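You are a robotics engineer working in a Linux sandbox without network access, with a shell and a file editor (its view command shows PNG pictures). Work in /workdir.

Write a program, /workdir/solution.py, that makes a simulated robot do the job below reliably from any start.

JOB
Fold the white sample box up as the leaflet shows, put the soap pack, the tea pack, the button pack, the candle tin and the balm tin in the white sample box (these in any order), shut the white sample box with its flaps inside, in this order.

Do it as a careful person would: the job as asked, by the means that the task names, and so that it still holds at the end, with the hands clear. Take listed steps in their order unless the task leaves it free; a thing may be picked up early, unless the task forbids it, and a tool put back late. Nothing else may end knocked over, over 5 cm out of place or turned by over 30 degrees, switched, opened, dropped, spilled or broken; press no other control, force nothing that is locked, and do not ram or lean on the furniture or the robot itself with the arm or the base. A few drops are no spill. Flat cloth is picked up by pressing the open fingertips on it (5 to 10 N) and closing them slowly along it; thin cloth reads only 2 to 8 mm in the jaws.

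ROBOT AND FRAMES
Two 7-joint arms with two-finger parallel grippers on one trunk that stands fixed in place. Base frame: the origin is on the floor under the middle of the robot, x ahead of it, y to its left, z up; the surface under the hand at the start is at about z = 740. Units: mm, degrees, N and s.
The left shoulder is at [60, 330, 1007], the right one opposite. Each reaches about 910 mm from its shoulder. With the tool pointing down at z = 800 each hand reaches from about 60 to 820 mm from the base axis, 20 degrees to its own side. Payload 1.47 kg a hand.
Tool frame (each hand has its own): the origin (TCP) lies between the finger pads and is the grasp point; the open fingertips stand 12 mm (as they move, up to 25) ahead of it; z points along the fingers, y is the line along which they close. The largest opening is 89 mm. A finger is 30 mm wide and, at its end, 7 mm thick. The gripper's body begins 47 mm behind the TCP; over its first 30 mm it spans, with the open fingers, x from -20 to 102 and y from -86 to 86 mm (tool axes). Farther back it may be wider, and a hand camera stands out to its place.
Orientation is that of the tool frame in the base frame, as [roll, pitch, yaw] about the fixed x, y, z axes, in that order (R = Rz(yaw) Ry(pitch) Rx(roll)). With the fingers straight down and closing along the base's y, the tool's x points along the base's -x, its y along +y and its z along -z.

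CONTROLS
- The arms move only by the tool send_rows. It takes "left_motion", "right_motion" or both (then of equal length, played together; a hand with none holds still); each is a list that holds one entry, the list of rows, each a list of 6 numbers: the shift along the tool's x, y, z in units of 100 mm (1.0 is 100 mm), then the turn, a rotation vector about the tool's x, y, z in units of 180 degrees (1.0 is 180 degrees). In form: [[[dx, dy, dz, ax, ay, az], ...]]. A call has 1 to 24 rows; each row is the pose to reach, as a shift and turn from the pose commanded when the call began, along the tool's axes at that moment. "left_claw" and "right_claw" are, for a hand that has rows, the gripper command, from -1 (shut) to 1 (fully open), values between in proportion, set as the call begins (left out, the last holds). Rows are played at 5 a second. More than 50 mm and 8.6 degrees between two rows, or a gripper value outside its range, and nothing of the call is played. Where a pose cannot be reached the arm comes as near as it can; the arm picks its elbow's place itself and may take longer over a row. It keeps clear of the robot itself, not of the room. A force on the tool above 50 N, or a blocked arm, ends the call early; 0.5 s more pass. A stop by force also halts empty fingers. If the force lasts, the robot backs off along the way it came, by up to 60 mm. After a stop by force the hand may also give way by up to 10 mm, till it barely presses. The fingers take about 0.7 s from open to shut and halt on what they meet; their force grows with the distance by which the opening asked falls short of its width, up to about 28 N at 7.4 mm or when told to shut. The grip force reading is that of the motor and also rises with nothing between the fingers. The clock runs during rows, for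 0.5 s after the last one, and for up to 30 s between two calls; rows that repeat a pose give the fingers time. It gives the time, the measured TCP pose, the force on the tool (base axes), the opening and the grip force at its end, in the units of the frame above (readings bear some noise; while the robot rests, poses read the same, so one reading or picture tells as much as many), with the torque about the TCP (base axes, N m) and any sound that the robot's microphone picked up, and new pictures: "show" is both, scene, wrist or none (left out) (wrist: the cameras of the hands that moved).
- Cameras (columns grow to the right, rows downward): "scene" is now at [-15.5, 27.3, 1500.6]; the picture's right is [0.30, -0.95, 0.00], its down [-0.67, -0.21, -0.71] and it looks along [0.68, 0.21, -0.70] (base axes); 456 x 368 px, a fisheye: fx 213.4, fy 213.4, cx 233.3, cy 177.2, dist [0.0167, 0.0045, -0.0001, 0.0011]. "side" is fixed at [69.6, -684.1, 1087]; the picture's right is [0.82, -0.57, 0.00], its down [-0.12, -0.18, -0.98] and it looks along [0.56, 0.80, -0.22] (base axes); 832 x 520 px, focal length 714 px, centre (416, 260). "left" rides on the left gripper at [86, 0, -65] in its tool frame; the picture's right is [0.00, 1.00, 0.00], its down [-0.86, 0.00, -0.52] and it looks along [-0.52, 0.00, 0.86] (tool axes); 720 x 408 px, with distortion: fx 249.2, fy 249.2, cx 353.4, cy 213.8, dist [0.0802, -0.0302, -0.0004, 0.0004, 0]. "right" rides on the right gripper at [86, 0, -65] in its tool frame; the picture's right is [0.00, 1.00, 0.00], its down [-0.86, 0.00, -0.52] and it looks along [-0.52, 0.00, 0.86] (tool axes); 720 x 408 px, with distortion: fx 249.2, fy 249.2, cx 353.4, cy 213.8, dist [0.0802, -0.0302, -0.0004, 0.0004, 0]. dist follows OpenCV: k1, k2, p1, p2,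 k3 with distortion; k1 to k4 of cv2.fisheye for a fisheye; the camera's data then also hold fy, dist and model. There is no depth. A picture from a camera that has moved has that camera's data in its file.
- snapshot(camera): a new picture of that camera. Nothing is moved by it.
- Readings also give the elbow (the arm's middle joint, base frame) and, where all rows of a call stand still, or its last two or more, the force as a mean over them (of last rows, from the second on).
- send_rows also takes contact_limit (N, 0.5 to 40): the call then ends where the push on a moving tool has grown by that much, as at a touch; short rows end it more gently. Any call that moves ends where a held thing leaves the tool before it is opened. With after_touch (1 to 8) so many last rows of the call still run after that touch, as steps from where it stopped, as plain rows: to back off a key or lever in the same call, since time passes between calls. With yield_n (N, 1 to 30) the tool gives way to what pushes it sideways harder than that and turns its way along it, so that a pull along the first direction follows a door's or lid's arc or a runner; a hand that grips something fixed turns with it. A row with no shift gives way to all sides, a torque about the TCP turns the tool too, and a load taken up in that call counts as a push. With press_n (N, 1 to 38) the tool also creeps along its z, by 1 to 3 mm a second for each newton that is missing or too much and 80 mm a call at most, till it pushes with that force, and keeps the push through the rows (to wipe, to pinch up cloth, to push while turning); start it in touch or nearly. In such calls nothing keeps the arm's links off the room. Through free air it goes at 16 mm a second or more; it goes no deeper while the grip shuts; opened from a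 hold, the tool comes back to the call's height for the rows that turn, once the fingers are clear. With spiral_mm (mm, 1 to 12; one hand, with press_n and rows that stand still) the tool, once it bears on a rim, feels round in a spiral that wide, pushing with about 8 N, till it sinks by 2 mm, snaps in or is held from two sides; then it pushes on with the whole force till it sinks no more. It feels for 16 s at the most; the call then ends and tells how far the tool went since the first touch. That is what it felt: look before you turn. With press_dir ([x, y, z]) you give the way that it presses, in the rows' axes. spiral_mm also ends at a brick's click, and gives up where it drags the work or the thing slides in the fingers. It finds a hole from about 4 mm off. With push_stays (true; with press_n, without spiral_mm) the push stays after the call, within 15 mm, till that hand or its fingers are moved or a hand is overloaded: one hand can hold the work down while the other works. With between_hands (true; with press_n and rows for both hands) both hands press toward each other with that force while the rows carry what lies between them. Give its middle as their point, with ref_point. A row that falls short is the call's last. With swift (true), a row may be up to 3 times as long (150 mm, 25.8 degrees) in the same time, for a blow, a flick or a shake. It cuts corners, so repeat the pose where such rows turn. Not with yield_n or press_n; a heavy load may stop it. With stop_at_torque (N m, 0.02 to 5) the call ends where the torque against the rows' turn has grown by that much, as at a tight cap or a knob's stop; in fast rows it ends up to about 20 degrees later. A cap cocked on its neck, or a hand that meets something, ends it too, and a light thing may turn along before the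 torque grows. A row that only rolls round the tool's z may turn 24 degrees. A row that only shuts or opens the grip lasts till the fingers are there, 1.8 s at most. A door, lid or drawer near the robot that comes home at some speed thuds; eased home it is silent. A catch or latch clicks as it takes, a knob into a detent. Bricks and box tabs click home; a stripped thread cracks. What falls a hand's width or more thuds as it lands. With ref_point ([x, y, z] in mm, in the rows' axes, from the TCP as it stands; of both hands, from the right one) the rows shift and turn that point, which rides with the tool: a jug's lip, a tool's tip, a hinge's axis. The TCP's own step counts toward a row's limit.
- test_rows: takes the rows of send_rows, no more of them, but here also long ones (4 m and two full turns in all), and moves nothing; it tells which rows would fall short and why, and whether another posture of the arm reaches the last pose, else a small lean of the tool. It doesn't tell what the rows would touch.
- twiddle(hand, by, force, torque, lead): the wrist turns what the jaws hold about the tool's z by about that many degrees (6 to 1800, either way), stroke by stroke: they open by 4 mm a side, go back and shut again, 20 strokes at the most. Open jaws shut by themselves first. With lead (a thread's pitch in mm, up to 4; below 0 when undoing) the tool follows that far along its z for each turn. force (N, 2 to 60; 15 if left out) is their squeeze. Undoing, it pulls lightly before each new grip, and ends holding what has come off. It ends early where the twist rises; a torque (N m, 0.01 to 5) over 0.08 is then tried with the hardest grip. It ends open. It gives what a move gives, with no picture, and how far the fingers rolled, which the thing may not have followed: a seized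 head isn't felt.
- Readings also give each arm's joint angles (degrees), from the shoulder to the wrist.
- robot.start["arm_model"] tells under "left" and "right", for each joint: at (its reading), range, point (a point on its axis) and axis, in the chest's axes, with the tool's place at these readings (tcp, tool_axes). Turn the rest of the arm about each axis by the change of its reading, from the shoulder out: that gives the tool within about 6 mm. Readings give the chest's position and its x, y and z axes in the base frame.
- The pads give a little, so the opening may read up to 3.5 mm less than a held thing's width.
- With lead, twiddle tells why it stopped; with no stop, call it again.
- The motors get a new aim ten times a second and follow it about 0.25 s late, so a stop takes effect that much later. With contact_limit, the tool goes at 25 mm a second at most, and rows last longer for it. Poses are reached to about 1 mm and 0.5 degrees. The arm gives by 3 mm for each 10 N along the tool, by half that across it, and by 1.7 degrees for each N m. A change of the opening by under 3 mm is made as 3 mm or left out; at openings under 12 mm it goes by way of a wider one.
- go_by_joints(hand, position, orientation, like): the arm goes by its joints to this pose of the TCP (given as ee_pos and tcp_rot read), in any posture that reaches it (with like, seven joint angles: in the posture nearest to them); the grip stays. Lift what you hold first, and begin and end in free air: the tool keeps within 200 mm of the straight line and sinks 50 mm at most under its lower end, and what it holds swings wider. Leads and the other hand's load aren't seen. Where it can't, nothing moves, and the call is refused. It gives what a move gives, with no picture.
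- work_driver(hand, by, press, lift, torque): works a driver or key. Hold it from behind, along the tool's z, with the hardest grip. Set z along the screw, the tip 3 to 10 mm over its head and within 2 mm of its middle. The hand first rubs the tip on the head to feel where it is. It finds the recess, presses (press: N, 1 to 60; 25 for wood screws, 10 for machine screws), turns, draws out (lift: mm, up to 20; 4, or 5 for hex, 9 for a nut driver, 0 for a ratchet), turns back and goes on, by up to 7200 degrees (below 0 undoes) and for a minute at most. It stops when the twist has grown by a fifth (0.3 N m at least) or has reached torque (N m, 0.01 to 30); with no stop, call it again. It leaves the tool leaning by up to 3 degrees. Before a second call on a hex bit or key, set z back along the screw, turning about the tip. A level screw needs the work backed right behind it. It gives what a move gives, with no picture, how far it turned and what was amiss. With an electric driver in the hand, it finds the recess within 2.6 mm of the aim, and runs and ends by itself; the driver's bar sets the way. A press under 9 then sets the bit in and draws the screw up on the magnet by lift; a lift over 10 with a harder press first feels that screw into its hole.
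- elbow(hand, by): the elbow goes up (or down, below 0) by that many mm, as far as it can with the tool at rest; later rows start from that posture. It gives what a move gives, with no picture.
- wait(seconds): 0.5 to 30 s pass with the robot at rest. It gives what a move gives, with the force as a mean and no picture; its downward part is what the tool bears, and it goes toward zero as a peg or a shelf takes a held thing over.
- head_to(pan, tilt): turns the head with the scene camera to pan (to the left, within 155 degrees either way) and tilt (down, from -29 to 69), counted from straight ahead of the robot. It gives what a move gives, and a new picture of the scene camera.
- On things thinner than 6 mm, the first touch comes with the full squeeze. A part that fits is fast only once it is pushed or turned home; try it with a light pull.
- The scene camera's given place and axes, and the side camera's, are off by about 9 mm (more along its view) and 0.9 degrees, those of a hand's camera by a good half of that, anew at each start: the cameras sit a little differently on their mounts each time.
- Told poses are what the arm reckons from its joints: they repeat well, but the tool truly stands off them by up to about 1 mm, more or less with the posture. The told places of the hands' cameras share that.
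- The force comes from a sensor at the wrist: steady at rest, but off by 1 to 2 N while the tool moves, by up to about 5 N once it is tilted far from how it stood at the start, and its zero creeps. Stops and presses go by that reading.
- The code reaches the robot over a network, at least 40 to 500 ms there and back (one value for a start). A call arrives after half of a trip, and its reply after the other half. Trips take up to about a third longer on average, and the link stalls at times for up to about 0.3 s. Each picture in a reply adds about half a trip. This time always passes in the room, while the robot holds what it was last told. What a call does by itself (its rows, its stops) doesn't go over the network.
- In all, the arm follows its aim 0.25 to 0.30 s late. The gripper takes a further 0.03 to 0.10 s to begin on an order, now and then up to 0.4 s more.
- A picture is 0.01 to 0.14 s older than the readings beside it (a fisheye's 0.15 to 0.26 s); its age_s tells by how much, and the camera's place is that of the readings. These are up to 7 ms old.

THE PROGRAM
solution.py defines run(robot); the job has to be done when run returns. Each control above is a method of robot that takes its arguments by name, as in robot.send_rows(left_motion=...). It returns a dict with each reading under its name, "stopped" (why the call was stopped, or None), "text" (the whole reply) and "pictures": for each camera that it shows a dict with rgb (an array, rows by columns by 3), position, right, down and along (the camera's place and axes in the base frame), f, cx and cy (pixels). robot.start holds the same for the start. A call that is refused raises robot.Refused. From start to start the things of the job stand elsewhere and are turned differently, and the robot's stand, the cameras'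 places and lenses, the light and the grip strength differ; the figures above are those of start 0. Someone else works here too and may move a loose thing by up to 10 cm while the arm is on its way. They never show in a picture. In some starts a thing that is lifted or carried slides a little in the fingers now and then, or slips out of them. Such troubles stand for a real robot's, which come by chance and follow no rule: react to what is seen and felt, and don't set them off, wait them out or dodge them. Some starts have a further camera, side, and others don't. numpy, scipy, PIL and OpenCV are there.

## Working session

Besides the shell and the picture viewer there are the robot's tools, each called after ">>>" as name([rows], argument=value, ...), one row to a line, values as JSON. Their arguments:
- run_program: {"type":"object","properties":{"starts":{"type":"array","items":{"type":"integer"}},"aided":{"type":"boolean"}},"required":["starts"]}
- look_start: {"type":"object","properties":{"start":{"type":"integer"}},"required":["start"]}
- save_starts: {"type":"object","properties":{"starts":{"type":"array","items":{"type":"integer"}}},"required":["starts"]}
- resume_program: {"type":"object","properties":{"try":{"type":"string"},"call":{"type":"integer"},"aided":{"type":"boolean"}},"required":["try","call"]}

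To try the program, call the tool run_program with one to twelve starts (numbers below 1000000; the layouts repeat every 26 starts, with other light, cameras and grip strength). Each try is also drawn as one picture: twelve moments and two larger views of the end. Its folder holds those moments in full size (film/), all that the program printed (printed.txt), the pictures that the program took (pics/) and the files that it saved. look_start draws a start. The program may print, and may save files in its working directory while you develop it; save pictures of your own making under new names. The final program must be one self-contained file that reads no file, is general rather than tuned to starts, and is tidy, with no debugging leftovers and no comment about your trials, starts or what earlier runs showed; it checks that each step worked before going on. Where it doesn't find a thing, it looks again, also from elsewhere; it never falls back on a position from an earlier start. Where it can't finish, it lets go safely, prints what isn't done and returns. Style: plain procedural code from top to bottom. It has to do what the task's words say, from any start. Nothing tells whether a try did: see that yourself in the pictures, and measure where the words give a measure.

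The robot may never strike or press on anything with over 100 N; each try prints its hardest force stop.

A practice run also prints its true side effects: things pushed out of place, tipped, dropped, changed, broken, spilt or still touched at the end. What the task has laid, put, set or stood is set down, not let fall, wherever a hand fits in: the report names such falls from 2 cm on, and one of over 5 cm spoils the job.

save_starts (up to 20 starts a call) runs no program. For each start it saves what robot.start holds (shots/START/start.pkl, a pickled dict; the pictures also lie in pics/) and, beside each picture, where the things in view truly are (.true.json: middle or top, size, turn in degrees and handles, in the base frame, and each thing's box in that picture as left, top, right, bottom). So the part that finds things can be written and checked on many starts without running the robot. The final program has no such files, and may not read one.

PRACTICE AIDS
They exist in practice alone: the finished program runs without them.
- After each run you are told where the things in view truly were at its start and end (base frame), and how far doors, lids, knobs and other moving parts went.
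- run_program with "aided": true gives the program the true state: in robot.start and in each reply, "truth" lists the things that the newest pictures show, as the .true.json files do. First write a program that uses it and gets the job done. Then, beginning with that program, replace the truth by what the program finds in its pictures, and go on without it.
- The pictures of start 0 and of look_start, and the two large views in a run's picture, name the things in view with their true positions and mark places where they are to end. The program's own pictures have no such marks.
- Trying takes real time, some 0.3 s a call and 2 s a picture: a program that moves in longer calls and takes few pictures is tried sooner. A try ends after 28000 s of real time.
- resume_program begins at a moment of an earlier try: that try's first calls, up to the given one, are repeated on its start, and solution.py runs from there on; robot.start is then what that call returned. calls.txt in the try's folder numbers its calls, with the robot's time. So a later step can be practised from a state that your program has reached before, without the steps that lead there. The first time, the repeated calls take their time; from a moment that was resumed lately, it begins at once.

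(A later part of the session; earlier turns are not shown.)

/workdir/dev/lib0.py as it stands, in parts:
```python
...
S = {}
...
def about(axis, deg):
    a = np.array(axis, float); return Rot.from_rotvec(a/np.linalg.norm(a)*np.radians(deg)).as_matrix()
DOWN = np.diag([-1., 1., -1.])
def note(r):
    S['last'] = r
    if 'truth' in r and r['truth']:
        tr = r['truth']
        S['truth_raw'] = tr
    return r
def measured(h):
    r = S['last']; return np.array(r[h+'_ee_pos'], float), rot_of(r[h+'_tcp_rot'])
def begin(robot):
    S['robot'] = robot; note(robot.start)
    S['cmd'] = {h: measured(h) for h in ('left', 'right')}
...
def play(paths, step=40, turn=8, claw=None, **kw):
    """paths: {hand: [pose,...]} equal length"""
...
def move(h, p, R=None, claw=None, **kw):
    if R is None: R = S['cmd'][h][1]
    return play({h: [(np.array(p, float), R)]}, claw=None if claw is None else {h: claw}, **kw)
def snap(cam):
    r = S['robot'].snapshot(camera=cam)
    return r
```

View /workdir/runs/003_start0/pics/002_left.png

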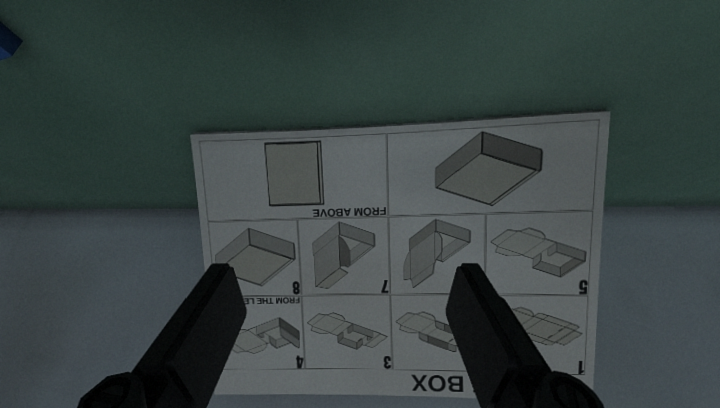

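View /workdir/runs/003_start0/film.png

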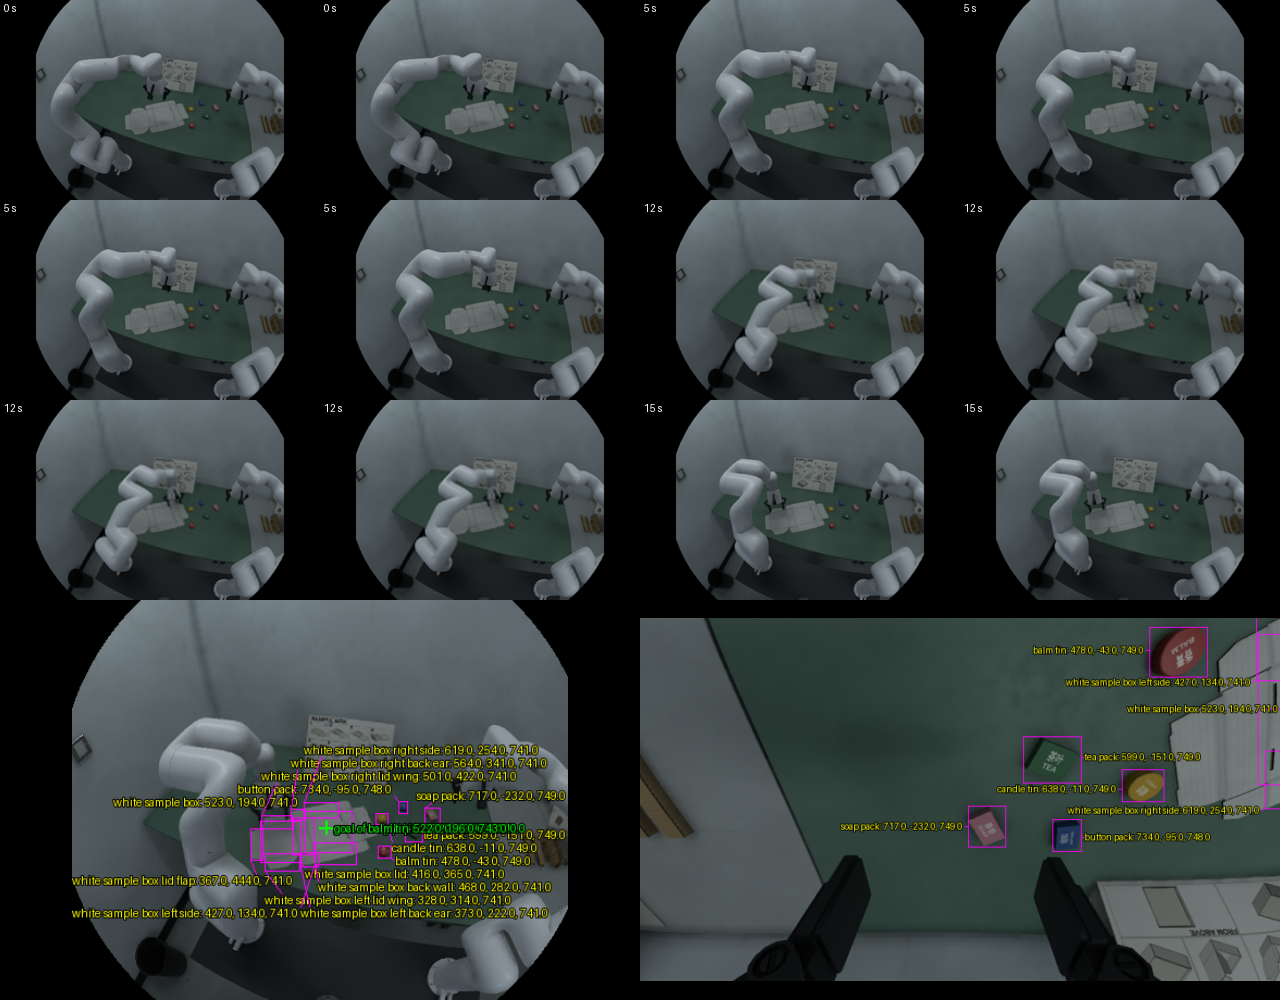

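```bash
cd /workdir/dev && cat > tools.py <<'EOF'
import numpy as np, cv2, json
def load(png):
    c=json.load(open(png[:-4]+'.json')); c={k:(np.array(v) if isinstance(v,list) else v) for k,v in c.items()}
    c['rgb']=cv2.imread(png)[:,:,::-1].copy(); return c
def project(c,P):
    P=np.asarray(P,float)-c['position']
    x,y,z=P@c['right'],P@c['down'],P@c['along']
    m=c.get('model'); fy=c.get('fy',c['f'])
    if m=='fisheye':
        r=np.hypot(x,y)+1e-9; t=np.arctan2(r,z); k=c['dist']
        td=t*(1+k[0]*t**2+k[1]*t**4+k[2]*t**6+k[3]*t**8); u,v=x/r*td,y/r*td
    else:
        z=np.maximum(z,1e-3); u,v=x/z,y/z
        if m=='radial':
            k1,k2,p1,p2,k3=c['dist']; r2=u*u+v*v; bad=r2>3.0; g=1+k1*r2+k2*r2*r2+k3*r2**3
            u,v=u*g+2*p1*u*v+p2*(r2+2*u*u), v*g+p1*(r2+2*v*v)+2*p2*u*v
            u=np.where(bad,1e3,u)
    return np.stack([c['cx']+c['f']*u,c['cy']+fy*v],-1)
def ortho(c,org,yaw,xr,yr,z,res):
    xs=np.arange(xr[0],xr[1],res); ys=np.arange(yr[1],yr[0],-res); X,Y=np.meshgrid(xs,ys)
    a=np.radians(yaw); P=np.stack([org[0]+X*np.cos(a)-Y*np.sin(a),org[1]+X*np.sin(a)+Y*np.cos(a),np.full_like(X,z)],-1)
    uv=project(c,P).astype('float32'); return cv2.remap(c['rgb'],uv[...,0],uv[...,1],cv2.INTER_CUBIC)
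def bright(im,top=235):
    im=im.astype(float); im=im/np.percentile(im,99.5); return np.clip(np.clip(im,0,2)**0.8*top,0,255).astype('uint8')
def save(name,rgb): cv2.imwrite('/workdir/v/'+name+'.png',np.ascontiguousarray(rgb[:,:,::-1]))
EOF
python3 -c "
from tools import *
out=[]
for n in ['004','005']:
    c=load(f'../runs/003_start0/pics/{n}_left.png')
    im=bright(ortho(c,[522.5,194.5],32,(-160.,160.),(-210.,340.),743,0.5))
    for x in range(-150,151,50):
        cv2.line(im,((x+160)*2,0),((x+160)*2,1100),(255,0,0),1); cv2.putText(im,str(x),((x+160)*2,15),0,0.45,(255,255,0))
    for y in range(-200,340,50):
        cv2.line(im,(0,(340-y)*2),(640,(340-y)*2),(255,0,0),1); cv2.putText(im,str(y),(0,(340-y)*2),0,0.45,(255,255,0))
    out.append(im)
save('o',np.hstack(out))
"
cat > e1.py <<'EOF'
def run(robot):
    begin(robot)
    R = about([0,1,0], -45) @ DOWN
    move('left', [700, 170, 1020], R, claw=1)
    for p in ([820,170,1000],[840,100,1010],[840,240,1010],[820,100,960],[820,240,960]):
        r = move('left', p, R, show='wrist', contact_limit=5); print(r['left_ee_pos'])
EOF
cat lib0.py e1.py > ../solution.py
```

```text
(no output)
```

View /workdir/v/o.png

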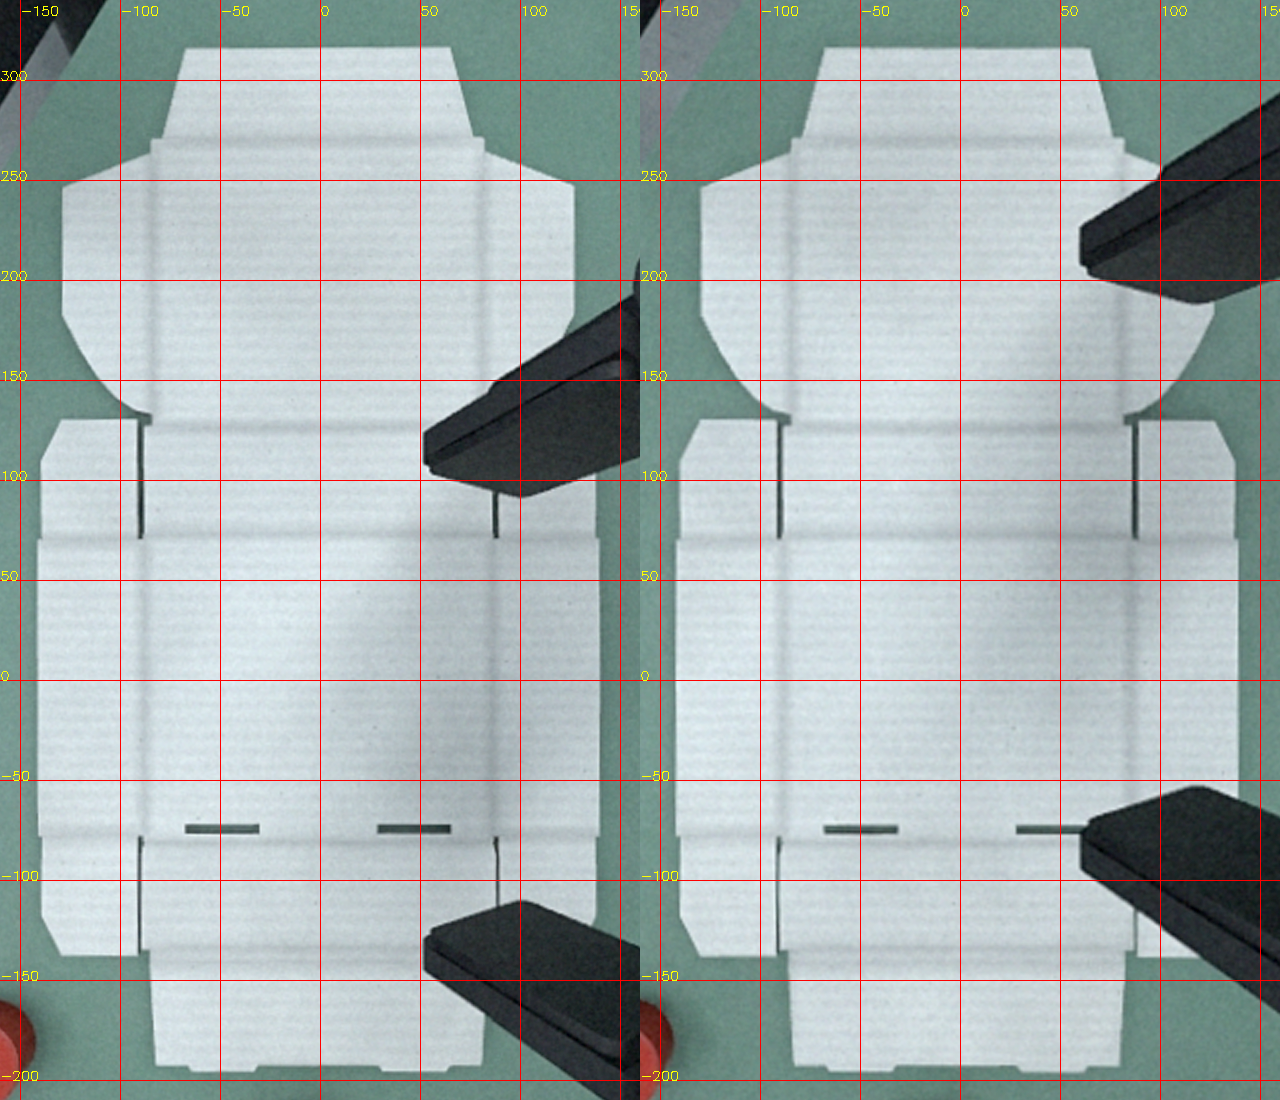

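>>> run_program(starts=[0], aided=true)

```text
start 0: the program ran to its end; ended at 31 s after 6 calls; force stops 0; side effects: none; picture: runs/004_start0/film.png
truly, at the start (base frame, mm): white sample box middle [523.0, 194.0, 741.0], turned 32.0 degrees; soap pack middle [717.0, -232.0, 749.0], turned 29.0 degrees; white sample box inside top [522.0, 196.0, 743.0], turned 32.0 degrees; tea pack middle [599.0, -151.0, 749.0], turned 70.0 degrees; button pack middle [734.0, -95.0, 748.0], turned -170.0 degrees; candle tin middle [638.0, -11.0, 749.0], turned -125.0 degrees; balm tin middle [478.0, -43.0, 749.0], turned -56.0 degrees; white sample box back wall middle [468.0, 282.0, 741.0], turned to -0.0 degrees (shut 90.0, open 0.0); white sample box left side middle [427.0, 134.0, 741.0], turned to -0.0 degrees (shut 90.0, open 0.0); white sample box left back ear middle [373.0, 222.0, 741.0], turned to 0.0 degrees (shut 90.0, open 0.0); white sample box right side middle [619.0, 254.0, 741.0], turned to -0.0 degrees (shut 90.0, open 0.0); white sample box lid middle [416.0, 365.0, 741.0], turned to 0.0 degrees (shut 90.0, open 0.0); white sample box right back ear middle [564.0, 341.0, 741.0], turned to 0.0 degrees (shut 90.0, open 0.0); white sample box front wall middle [577.0, 107.0, 741.0], turned to -0.0 degrees (shut 90.0, open 0.0); white sample box left lid wing middle [328.0, 314.0, 741.0], turned to 0.0 degrees (shut 90.0, open 0.0); white sample box left front ear middle [481.0, 47.0, 741.0], turned to -0.0 degrees (shut 90.0, open 0.0)
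truly, at the end (base frame, mm): white sample box middle [523.0, 194.0, 741.0], turned 32.0 degrees; soap pack middle [717.0, -232.0, 749.0], turned 29.0 degrees; white sample box inside top [522.0, 196.0, 743.0], turned 32.0 degrees; tea pack middle [599.0, -151.0, 749.0], turned 70.0 degrees; button pack middle [734.0, -95.0, 748.0], turned -170.0 degrees; candle tin middle [638.0, -11.0, 749.0], turned -125.0 degrees; balm tin middle [478.0, -43.0, 749.0], turned -56.0 degrees; box leaflet middle [934.0, 212.0, 873.0], turned -86.0 degrees; white sample box right front ear middle [673.0, 167.0, 741.0], turned to -0.0 degrees (shut 90.0, open 0.0); white sample box right side middle [619.0, 254.0, 741.0], turned to -0.0 degrees (shut 90.0, open 0.0); white sample box right back ear middle [564.0, 341.0, 741.0], turned to 0.0 degrees (shut 90.0, open 0.0); white sample box wall top middle [593.0, 81.0, 741.0], turned to -0.0 degrees (shut 90.0, open 0.0); white sample box front wall middle [577.0, 107.0, 741.0], turned to -0.0 degrees (shut 90.0, open 0.0); white sample box inner wall middle [609.0, 56.0, 741.0], turned to -0.0 degrees (shut 90.0, open 0.0); white sample box back wall middle [468.0, 282.0, 741.0], turned to -0.0 degrees (shut 90.0, open 0.0); white sample box right lid wing middle [501.0, 422.0, 741.0], turned to 0.0 degrees (shut 90.0, open 0.0)
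truly, parts that move: white sample box back wall turns from 90 (shut) to 0 (open) degrees: -0 at the start, -0 to -0 on the way, -0 at the end; white sample box left side turns from 90 (shut) to 0 (open) degrees: -0 at the start, -0 to -0 on the way, -0 at the end; white sample box left back ear turns from 90 (shut) to 0 (open) degrees: 0 at the start, 0 to 0 on the way, 0 at the end; white sample box right side turns from 90 (shut) to 0 (open) degrees: -0 at the start, -0 to -0 on the way, -0 at the end; white sample box lid turns from 90 (shut) to 0 (open) degrees: 0 at the start, 0 to 0 on the way, 0 at the end; white sample box right back ear turns from 90 (shut) to 0 (open) degrees: 0 at the start, 0 to 0 on the way, 0 at the end; white sample box front wall turns from 90 (shut) to 0 (open) degrees: -0 at the start, -0 to -0 on the way, -0 at the end; white sample box left lid wing turns from 90 (shut) to 0 (open) degrees: 0 at the start, 0 to 0 on the way, 0 at the end
[819.5, 169.8, 999.6]
[839.6, 100.0, 1010.3]
[840.0, 239.1, 1011.0]
[820.0, 99.9, 960.0]
[820.1, 240.4, 960.4]
```

```bash
cd /workdir/dev && ls ../runs/004_start0/pics | grep png | tr '\n' ' '; python3 -c "
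from tools import *
import glob
fs=sorted(glob.glob('../runs/004_start0/pics/*_left.png'))[1:]
ims=[bright(cv2.resize(load(f)['rgb'][::-1,::-1][:, 100:620],None,fx=1.7,fy=1.7,interpolation=cv2.INTER_CUBIC)) for f in fs]
save('o',np.vstack([np.hstack([ims[2],ims[1]]),np.hstack([ims[4],ims[3]])]))
"
```

```text
000_left.png 000_right.png 000_scene.png 000_side.png 002_left.png 004_left.png 005_left.png 007_left.png 009_left.png 
```

View /workdir/v/o.png

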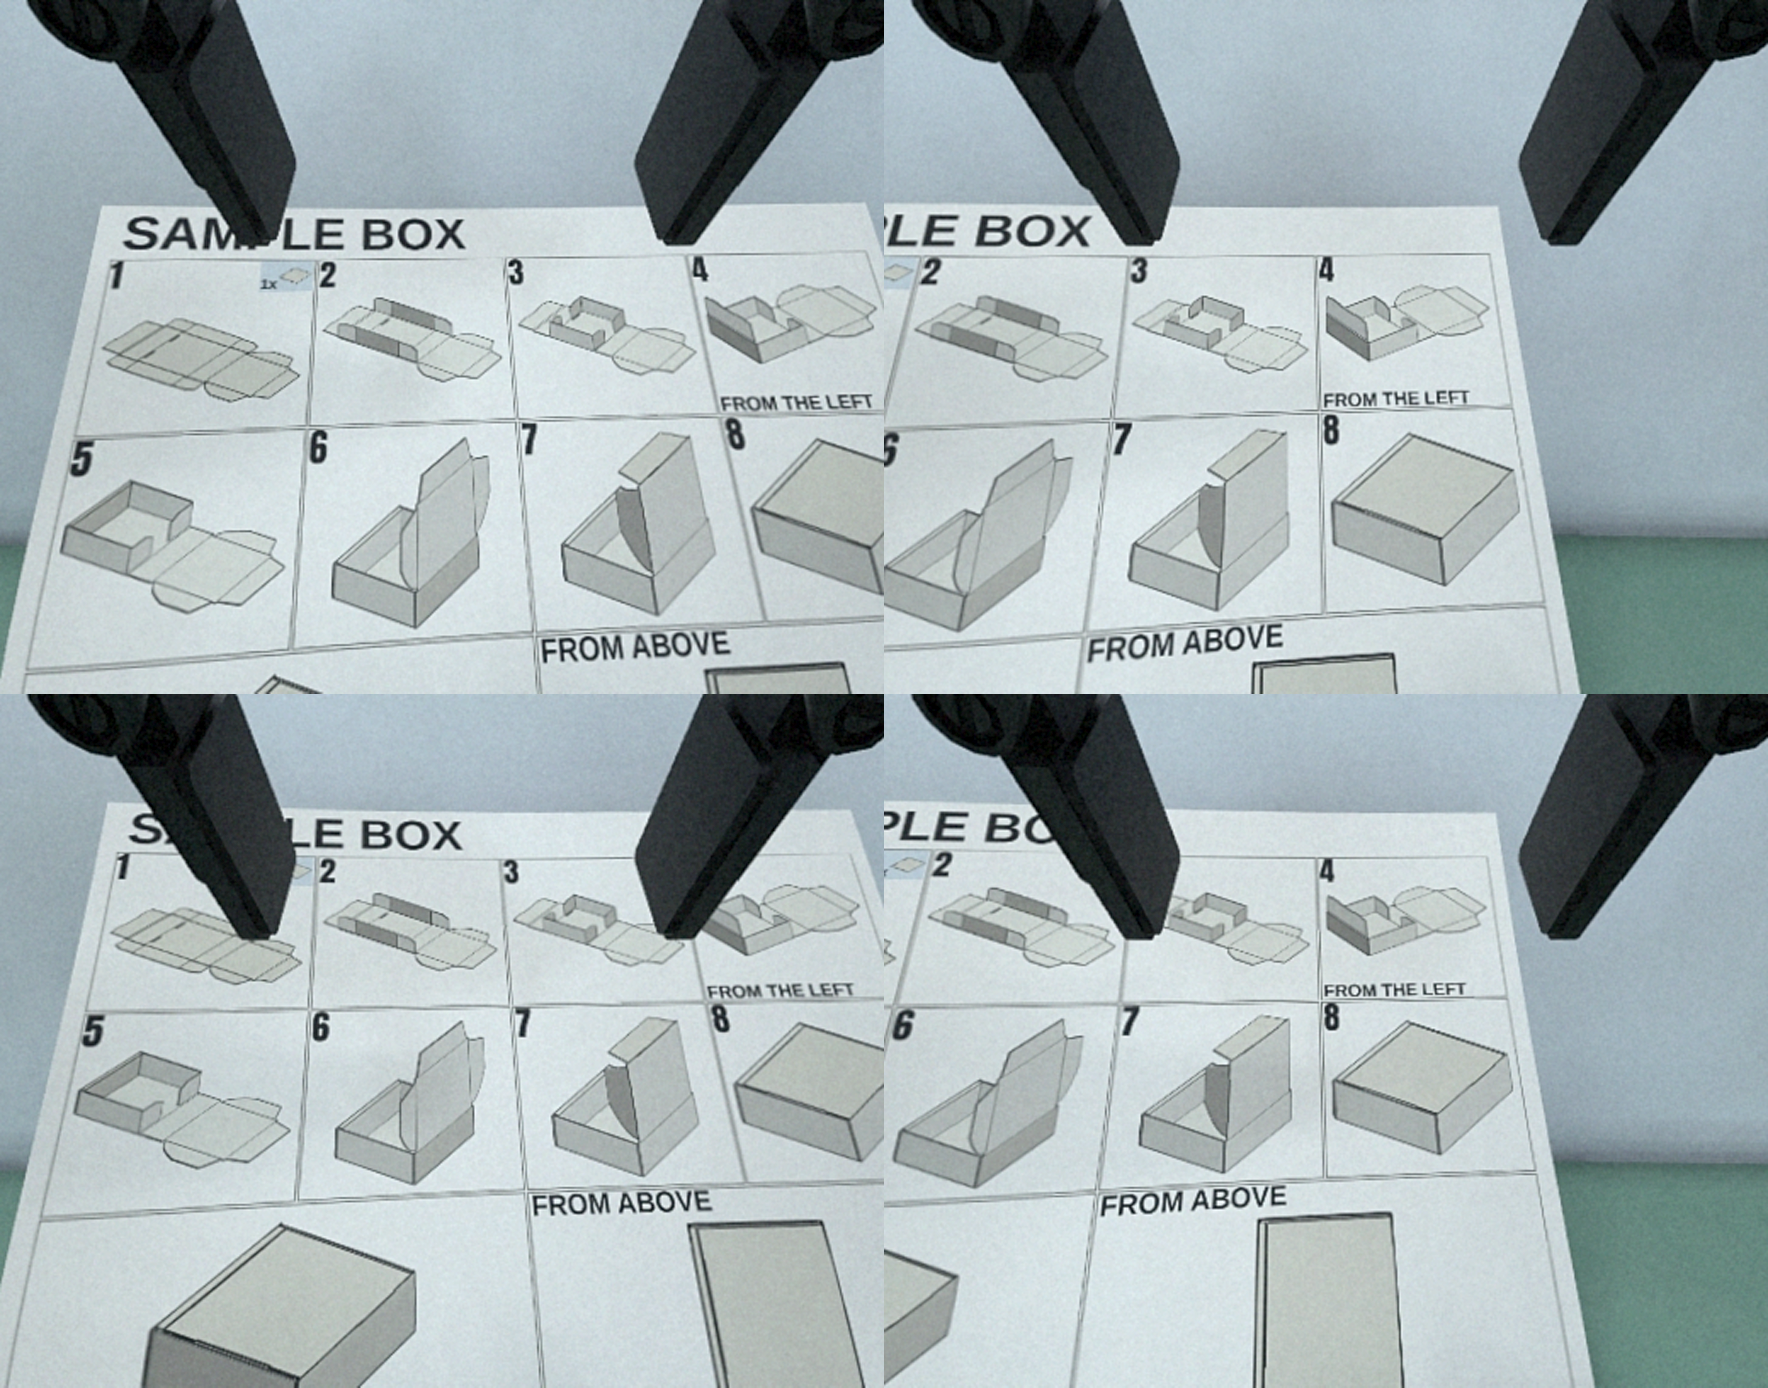

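```bash
cd /workdir/dev && python3 -c "
import json,glob,numpy as np
np.set_printoptions(precision=2,suppress=True)
A={}
for s in range(26):
    T={}
    for f in glob.glob(f'../shots/{s}/pics/*.true.json'):
        for t in json.load(open(f))['things']: T[t['name']]=t
    b=T['white sample box']; 
    a=np.radians(b['yaw']); R=np.array([[np.cos(a),-np.sin(a),0],[np.sin(a),np.cos(a),0],[0,0,1]]); o=np.array(b['centre'][:2]+[740])
    for k,t in T.items():
        if 'pivot' in t:
            A.setdefault(k,[]).append(np.r_[(t['centre']-o)@R,(t['pivot']-o)@R,t['axis']@R,t['shut_open'][0], (t['handles'][0]-o)@R if 'handles' in t else [0,0,0]])
        if 'leaflet' in k: print(s,t)
for k,v in A.items(): print(k[17:],len(v),np.mean(v,0))
"; grep -o "{'name': 'white sample box [a-z ]*wall[^}]*}" ../runs/003_start0/printed.txt | head
```

```text
back wall 26 [ -0.03 103.21   1.     0.02  76.47   1.04   1.     0.     0.    90.
   0.     0.     0.  ]
left side 26 [-113.19   -0.11    1.04  -86.52   -0.13    1.04   -0.      1.      0.
   90.      0.      0.      0.  ]
left back ear 26 [-113.13  102.44    1.04 -113.81   73.1     1.04    1.      0.      0.
   90.   -102.52  125.23    1.04]
right side 16 [113.11  -0.04   1.06  86.59  -0.04   1.06   0.    -1.     0.    90.
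   0.     0.     0.  ]
lid 20 [ -0.11 201.36   1.    -0.17 129.54   1.     1.     0.     0.    90.
   0.     0.     0.  ]
right back ear 14 [112.9  102.58   1.   113.87  73.26   1.     1.    -0.     0.    90.
 108.9  125.31   1.  ]
front wall 21 [   0.2  -103.24    1.      0.1   -76.69    1.     -1.     -0.      0.
   90.      0.      0.      0.  ]
left lid wing 19 [-102.11  204.52    1.    -81.85  201.36    1.     -0.      1.      0.
   90.   -119.06  217.02    1.  ]
left front ear 20 [-112.89 -102.59    1.   -113.66  -73.24    1.     -1.     -0.      0.
   90.   -102.33 -125.37    1.  ]
wall top 16 [   0.18 -133.16    1.      0.17 -129.65    1.     -1.     -0.      0.
   90.      0.      0.      0.  ]
inner wall 10 [   0.12 -162.68    1.      0.08 -136.41    1.     -1.     -0.      0.
   90.      0.32 -180.74    1.  ]
right lid wing 7 [102.91 204.41   1.    82.48 201.19   1.    -0.    -1.     0.    90.
 119.46 216.56   1.  ]
lid flap 4 [ -0.09 294.57   1.     0.2  272.63   1.     1.    -0.     0.    90.
   0.29 309.61   1.  ]
right front ear 5 [ 112.84 -102.74    1.    113.55  -73.22    1.     -1.      0.      0.
   90.    108.44 -125.31    1.  ]
{'name': 'white sample box back wall', 'centre': [468.0, 282.0, 741.0], 'moves': 'turns', 'axis': [0.85, 0.53, 0.0], 'pivot': [482.0, 259.0, 741.0], 'now': -0.0, 'shut_open': [90.0, 0.0]}
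{'name': 'white sample box front wall', 'centre': [577.0, 107.0, 741.0], 'moves': 'turns', 'axis': [-0.85, -0.53, 0.0], 'pivot': [563.0, 129.0, 741.0], 'now': -0.0, 'shut_open': [90.0, 0.0]}
{'name': 'white sample box back wall', 'centre': [468.0, 282.0, 741.0], 'moves': 'turns', 'axis': [0.85, 0.53, 0.0], 'pivot': [482.0, 259.0, 741.0], 'now': -0.0, 'shut_open': [90.0, 0.0]}
```

```bash
cd /workdir/dev && cat > e1.py <<'EOF'
def run(robot):
    begin(robot)
    a = np.degrees(np.arctan2(0.8031, 0.5551))
    log = []
    for yaw, claw in ((a, 1), (a, 0), (a, -1), (a-90, -1)):
        R = about([0,0,1], yaw) @ DOWN
        r = move('right', [320+55, -324+80, 1010], R, claw=claw)
        r = move('right', [320+55, -324+80, 1010], R, claw=claw)
        print(r['right_ee_pos'], r['right_tcp_rot'], r['right_gripper_width']); snap('side')
    for claw in (1, 0.5, 0, -0.5, -1):
        move('right', [450, -300, 772], DOWN, claw=claw); move('right', [450, -300, 772], DOWN)
        r = move('right', [450, -300, 745], DOWN, step=1.2, contact_limit=3)
        p = measured('right')[0]
        r = note(robot.wait(seconds=0.5))
        print(claw, r['right_gripper_width'], r['right_ee_pos'], r['right_force'])
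        r = move('right', p + [0,0,-2], DOWN)
        print(claw, r['right_gripper_width'], r['right_ee_pos'], r['right_force'])
        move('right', [450, -300, 772], DOWN)
    print(r['text'])
EOF
cat lib0.py e1.py > ../solution.py; python3 -c "help('modules')" 2>/dev/null | tr -s ' \n' ' ' | tr ' ' '\n' | grep -iE "mujoco|torch|numba|matplotlib|sklearn|skimage|trimesh|shapely"; which gcc g++ cc
```

```text
mujocowhich: no gcc in (/usr/local/sbin:/usr/local/bin:/usr/sbin:/usr/bin:/sbin:/bin)
which: no g++ in (/usr/local/sbin:/usr/local/bin:/usr/sbin:/usr/bin:/sbin:/bin)
which: no cc in (/usr/local/sbin:/usr/local/bin:/usr/sbin:/usr/bin:/sbin:/bin)
```

>>> run_program(starts=[0], aided=true)

```text
start 0: the program ran to its end; ended at 52 s after 42 calls; force stops 0; side effects: none; picture: runs/005_start0/film.png
truly, at the start (base frame, mm): white sample box middle [523.0, 194.0, 741.0], turned 32.0 degrees; soap pack middle [717.0, -232.0, 749.0], turned 29.0 degrees; white sample box inside top [522.0, 196.0, 743.0], turned 32.0 degrees; tea pack middle [599.0, -151.0, 749.0], turned 70.0 degrees; button pack middle [734.0, -95.0, 748.0], turned -170.0 degrees; candle tin middle [638.0, -11.0, 749.0], turned -125.0 degrees; balm tin middle [478.0, -43.0, 749.0], turned -56.0 degrees; white sample box back wall middle [468.0, 282.0, 741.0], turned to -0.0 degrees (shut 90.0, open 0.0); white sample box left side middle [427.0, 134.0, 741.0], turned to -0.0 degrees (shut 90.0, open 0.0); white sample box left back ear middle [373.0, 222.0, 741.0], turned to 0.0 degrees (shut 90.0, open 0.0); white sample box right side middle [619.0, 254.0, 741.0], turned to -0.0 degrees (shut 90.0, open 0.0); white sample box lid middle [416.0, 365.0, 741.0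], turned to 0.0 degrees (shut 90.0, open 0.0); white sample box right back ear middle [564.0, 341.0, 741.0], turned to 0.0 degrees (shut 90.0, open 0.0); white sample box front wall middle [577.0, 107.0, 741.0], turned to -0.0 degrees (shut 90.0, open 0.0); white sample box left lid wing middle [328.0, 314.0, 741.0], turned to 0.0 degrees (shut 90.0, open 0.0); white sample box left front ear middle [481.0, 47.0, 741.0], turned to -0.0 degrees (shut 90.0, open 0.0)
truly, at the end (base frame, mm): white sample box middle [523.0, 194.0, 741.0], turned 32.0 degrees; soap pack middle [717.0, -232.0, 749.0], turned 29.0 degrees; white sample box inside top [522.0, 196.0, 743.0], turned 32.0 degrees; tea pack middle [599.0, -151.0, 749.0], turned 70.0 degrees; button pack middle [734.0, -95.0, 748.0], turned -170.0 degrees; candle tin middle [638.0, -11.0, 749.0], turned -125.0 degrees; balm tin middle [478.0, -43.0, 749.0], turned -56.0 degrees; white sample box back wall middle [468.0, 282.0, 741.0], turned to -0.0 degrees (shut 90.0, open 0.0); white sample box left side middle [427.0, 134.0, 741.0], turned to -0.0 degrees (shut 90.0, open 0.0); white sample box left back ear middle [373.0, 222.0, 741.0], turned to 0.0 degrees (shut 90.0, open 0.0); white sample box right side middle [619.0, 254.0, 741.0], turned to -0.0 degrees (shut 90.0, open 0.0); white sample box lid middle [416.0, 365.0, 741.0], turned to 0.0 degrees (shut 90.0, open 0.0); white sample box right back ear middle [564.0, 341.0, 741.0], turned to 0.0 degrees (shut 90.0, open 0.0); white sample box front wall middle [577.0, 107.0, 741.0], turned to -0.0 degrees (shut 90.0, open 0.0); white sample box left lid wing middle [328.0, 314.0, 741.0], turned to 0.0 degrees (shut 90.0, open 0.0); white sample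 box left front ear middle [481.0, 47.0, 741.0], turned to -0.0 degrees (shut 90.0, open 0.0)
truly, parts that move: white sample box back wall turns from 90 (shut) to 0 (open) degrees: -0 at the start, -0 to -0 on the way, -0 at the end; white sample box left side turns from 90 (shut) to 0 (open) degrees: -0 at the start, -0 to -0 on the way, -0 at the end; white sample box left back ear turns from 90 (shut) to 0 (open) degrees: 0 at the start, 0 to 0 on the way, 0 at the end; white sample box right side turns from 90 (shut) to 0 (open) degrees: -0 at the start, -0 to -0 on the way, -0 at the end; white sample box lid turns from 90 (shut) to 0 (open) degrees: 0 at the start, 0 to 0 on the way, 0 at the end; white sample box right back ear turns from 90 (shut) to 0 (open) degrees: 0 at the start, 0 to 0 on the way, 0 at the end; white sample box front wall turns from 90 (shut) to 0 (open) degrees: -0 at the start, -0 to -0 on the way, -0 at the end; white sample box left lid wing turns from 90 (shut) to 0 (open) degrees: 0 at the start, 0 to 0 on the way, 0 at the end
[375.1, -244.6, 1009.8] [-179.9, -0.1, -124.6] 88.8
[375.1, -244.6, 1009.7] [-179.9, 0.0, -124.6] 44.3
[375.1, -244.7, 1009.7] [-179.9, 0.0, -124.6] 0.0
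[374.6, -244.5, 1009.9] [-179.8, -0.1, 145.2] 0.0
stopped: stopped in row 19 (right hand): the force on the tool changed by as much as was asked; the commanded pose now lies on the row's line, as far along as the tool got
1 88.8 [450.1, -300.2, 752.6] [-0.4, 0.0, 0.6]
1 88.8 [450.2, -300.1, 752.4] [-2.2, -1.1, 5.4]
stopped: stopped in row 13 (right hand): the force on the tool changed by as much as was asked; the commanded pose now lies on the row's line, as far along as the tool got
0.5 66.7 [449.9, -300.6, 759.5] [0.0, -0.1, 0.4]
0.5 67.2 [449.9, -300.4, 759.4] [-1.7, -0.7, 5.1]
stopped: stopped in row 9 (right hand): the force on the tool changed by as much as was asked; the commanded pose now lies on the row's line, as far along as the tool got
0 44.8 [449.5, -299.3, 763.7] [-0.1, -0.1, 0.1]
0 44.8 [449.5, -299.2, 763.6] [-1.8, -0.8, 5.0]
stopped: stopped in row 8 (right hand): the force on the tool changed by as much as was asked; the commanded pose now lies on the row's line, as far along as the tool got
-0.5 21.6 [450.2, -300.4, 765.3] [-0.1, 0.0, 0.1]
-0.5 21.6 [450.2, -300.4, 765.3] [-1.9, -0.9, 5.1]
stopped: stopped in row 8 (right hand): the force on the tool changed by as much as was asked; the commanded pose now lies on the row's line, as far along as the tool got
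-1 0.0 [450.8, -300.4, 764.6] [-0.2, 0.0, 0.2]
-1 0.0 [450.9, -299.9, 764.5] [0.3, -0.2, 4.6]
time_s: 51.5
left_ee_pos: [469.2, 220.7, 994.2]
left_tcp_rot: [-179.9, 0.0, -179.8]
left_force: [-0.3, 0.2, 0.0]
left_torque: [-0.04, -0.04, 0.0]
left_gripper_width: 88.8
left_finger_force: 0.1
left_joint angles: [80.5, -20.4, -58.6, 122.3, -18.5, 69.6, -149.5]
left_elbow: [92.0, 412.9, 1291.1]
right_ee_pos: [450.9, -299.9, 764.5]
right_tcp_rot: [-179.9, 0.2, 179.9]
right_force: [0.3, -0.2, 4.6]
right_torque: [0.02, 0.03, -0.01]
right_gripper_width: 0.0
right_finger_force: 22.7
right_joint angles: [-78.1, 54.7, 80.6, 139.2, -71.3, 58.3, -127.1]
right_elbow: [161.0, -557.9, 1168.9]
right joints allow a turn about the tool's z of: [340.0, -50.0]
chest position: [-0.1, -0.1, 1006.9]
chest axes: [[1.0, 0.0, 0.0001], [0.0, 1.0, 0.0], [-0.0001, 0.0, 1.0]]
head pan, tilt: [17.5, 44.6]
```

```bash
cd /workdir/dev; python3 -c "
from tools import *
import glob
fs=sorted(glob.glob('../runs/005_start0/pics/*_side.png'))[1:]
out=[]
for i,f in enumerate(fs):
    c=load(f)
    tcp=np.array([375,-244,1010.]); u=np.array([0.8226,-0.5686,0])
    X,Z=np.meshgrid(np.arange(-110,110,0.5),np.arange(260,-40,-0.5))
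    P=tcp+X[...,None]*u+Z[...,None]*np.array([0,0,1.])
    uv=project(c,P).astype('float32'); im=bright(cv2.remap(c['rgb'],uv[...,0],uv[...,1],cv2.INTER_CUBIC))
    for x in range(-100,101,20):
        cv2.line(im,((x+110)*2,0),((x+110)*2,600),(255,0,0),1); cv2.putText(im,str(x),((x+110)*2,15),0,0.35,(255,255,0))
    for z in range(-20,260,20):
        cv2.line(im,(0,(260-z)*2),(440,(260-z)*2),(255,0,0),1); cv2.putText(im,str(z),(0,(260-z)*2),0,0.35,(255,255,0))
    out.append(im)
save('o',np.hstack(out))
"
```

```text
(no output)
```

View /workdir/v/o.png

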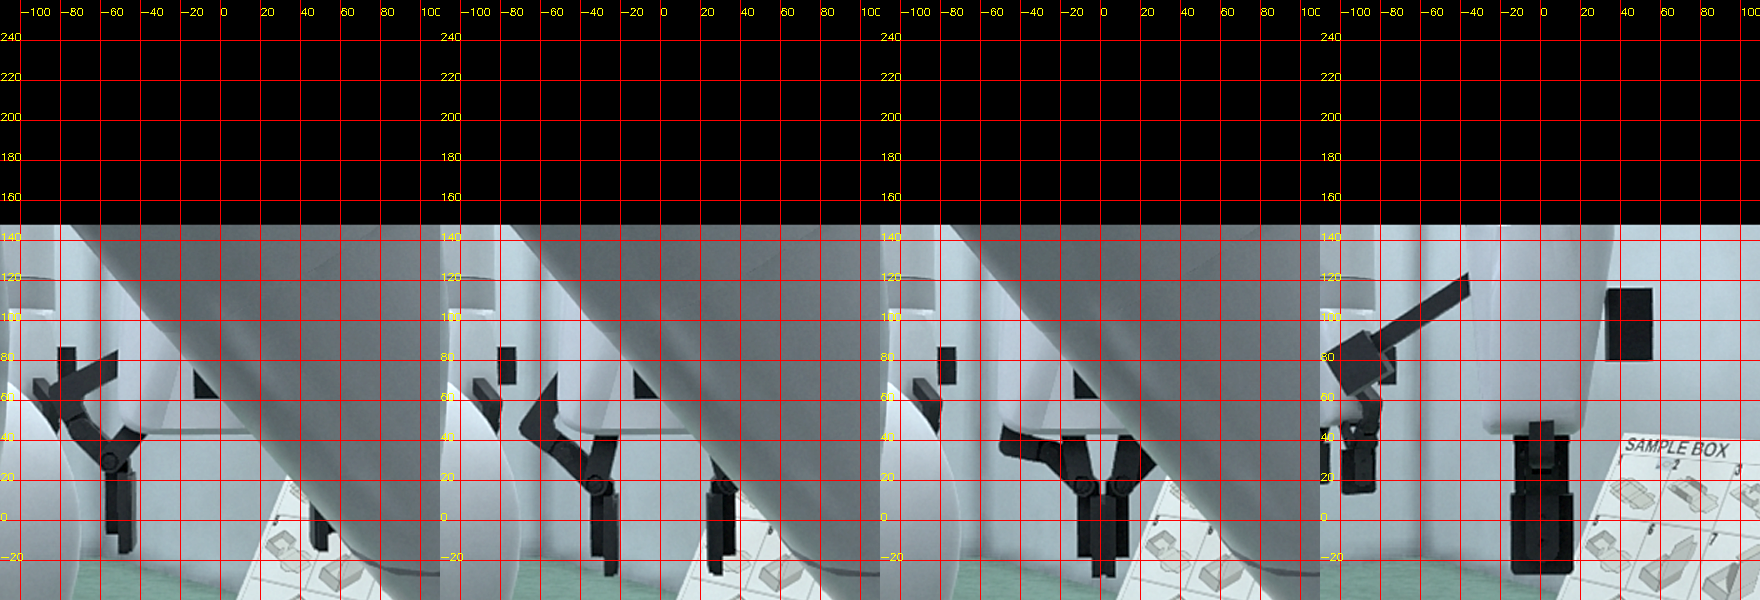

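```bash
cd /workdir/dev; python3 -c "
from tools import *
import glob
fs=sorted(glob.glob('../runs/005_start0/pics/*_side.png'))[1:]
out=[]
for i,f in enumerate(fs[1:]):
    c=load(f)
    tcp=np.array([375,-244,1010.]); u=np.array([0.8226,-0.5686,0])
    X,Z=np.meshgrid(np.arange(-50,50,0.2),np.arange(60,-35,-0.2))
    P=tcp+X[...,None]*u+Z[...,None]*np.array([0,0,1.])
    uv=project(c,P).astype('float32'); im=cv2.remap(c['rgb'],uv[...,0],uv[...,1],cv2.INTER_CUBIC)
    im=np.clip((im/255.)**0.55*330,0,255).astype('uint8')
    for x in range(-40,41,10):
        cv2.line(im,((x+50)*5,0),((x+50)*5,10),(255,0,0),1); cv2.putText(im,str(x),((x+50)*5,25),0,0.35,(255,0,0))
    for z in range(-30,60,10):
        cv2.line(im,(0,(60-z)*5),(10,(60-z)*5),(255,0,0),1); cv2.putText(im,str(z),(10,(60-z)*5),0,0.35,(255,0,0))
    out.append(im)
save('o',np.hstack(out))
"
```

```text
(no output)
```

View /workdir/v/o.png

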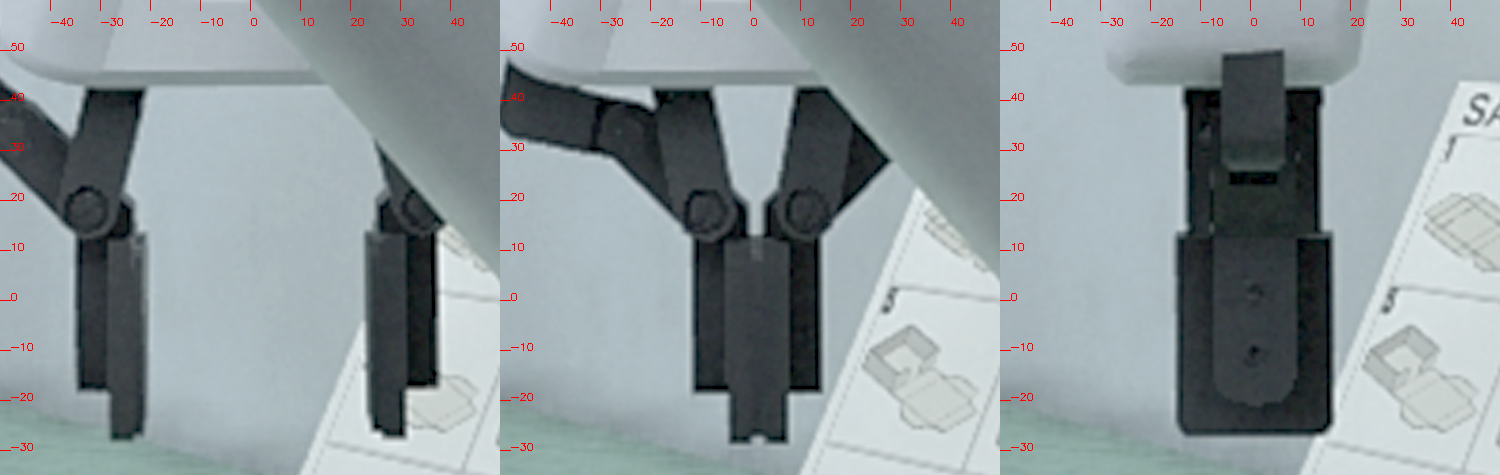

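```bash
cd /workdir/dev && cat >> lib0.py <<'EOF'
PRE = 'white sample box'
def things(r):
    t = r.get('truth') or []
    if isinstance(t, dict): t = t.get('things', [])
    return {x['name']: x for x in t}
def set_box(xy, yaw):
    S['bo'] = np.array([xy[0], xy[1], 740.]); S['bR'] = about([0,0,1], yaw); S['yaw'] = yaw
def true_box(r):
    b = things(r)[PRE]; set_box(b['centre'][:2], b['yaw']); return b
def W(p): return S['bo'] + S['bR'] @ np.array(p, float)
def B(p): return S['bR'].T @ (np.array(p, float) - S['bo'])
def tip_len(w): return float(np.interp(w, [0, 21.6, 44.8, 67, 88.8], [24.6, 25.3, 23.7, 19.5, 12.6]))
def ori(cam, lean=0, side=0):
    """box-frame orientation: camera toward heading cam (deg); body leans toward heading `side` by `lean`"""
    R = about([0,0,1], cam-180) @ DOWN
    s = np.radians(side)
    return about([-np.sin(s), np.cos(s), 0], lean) @ R
def pose(p, R, pt=(0,0,24.6)):
    Rw = S['bR'] @ R
    return W(p) - Rw @ np.array(pt, float), Rw
def go(h, poses, claw=None, **kw):
    if isinstance(poses, tuple): poses = [poses]
    return play({h: poses}, claw=None if claw is None else {h: claw}, **kw)
def fbox(h): return S['bR'].T @ np.array(S['last'][h+'_force'])
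def tipbox(h, pt=(0,0,24.6)):
    p, R = measured(h); return B(p + R @ np.array(pt, float))
SHORT = {'left side':'LS','right side':'RS','left front ear':'LF','right front ear':'RF','left back ear':'LB','right back ear':'RB','front wall':'FW','wall top':'WT','inner wall':'IW','back wall':'BW','lid':'LID','left lid wing':'LW','right lid wing':'RW','lid flap':'FL'}
def state(label='', cams=('side',), hands=()):
    T = {}
    for c in cams: T.update(things(snap(c)))
    s = ' '.join('%s=%.0f' % (v, T[PRE+' '+k]['now']) for k, v in SHORT.items() if PRE+' '+k in T and abs(T[PRE+' '+k]['now']) > 0.5)
    miss = [v for k, v in SHORT.items() if PRE+' '+k not in T]
    b = T.get(PRE)
    bs = '' if not b else ' box %s %.0f tilt %s' % (B(b['centre']).round(0), b['yaw']-S['yaw'], b.get('tilt'))
    print(label, '|', s, '|' + bs, '?'+','.join(miss), ' '.join('%s %s F%s' % (h[0], tipbox(h), fbox(h)) for h in hands))
    return T
EOF
cat > e1.py <<'EOF'
def run(robot):
    begin(robot); true_box(robot.start)
    L, Rr = 'left', 'right'
    RL = ori(45, 15, 0); RR = ori(180)
    play({L: [pose([40,0,120], RL)], Rr: [pose([-170,0,120], RR)]}, claw={L:-1, Rr:-1})
    play({L: [pose([40,0,15], RL)], Rr: [pose([-170,0,10], RR)]})
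    go(L, pose([40,0,-3], RL), step=1.5, contact_limit=3)
    print(tipbox(L)); 
    go(L, pose(tipbox(L)-[0,0,4], RL))
    go(Rr, pose([-170,0,-3], RR), step=1.5, contact_limit=2)
    z0 = tipbox(Rr)[2]; print(tipbox(Rr))
    pt = (-15,0,24.6)
    go(Rr, pose([-148,0,z0+0.5], RR, pt))
    go(Rr, pose([-132,0,z0+0.5], RR, pt), step=1, contact_limit=3)
    x0 = tipbox(Rr, pt)[0]; print(tipbox(Rr, pt))
    state('touch', hands=(L, Rr))
    rad = -86.5 - x0 - 0.8
    for a in (0, 5, 10, 20, 30, 45, 60):
        t = np.radians(a)
        go(Rr, pose([-86.5-rad*np.cos(t), 0, z0+0.5+rad*np.sin(t)*(1-a/300)], RR, pt), step=3)
        state(a, hands=(Rr,))
    for x in (-100, -88, -110, -130, -88, -75, -100, -120, -65, -90,-110):
        go(Rr, pose([x, 0, 35], RR, pt), step=5)
        state(x, hands=(Rr,))
    robot.wait(seconds=10); state('wait', ('side','right'))
EOF
cat lib0.py e1.py > ../solution.py
```

```text
(no output)
```

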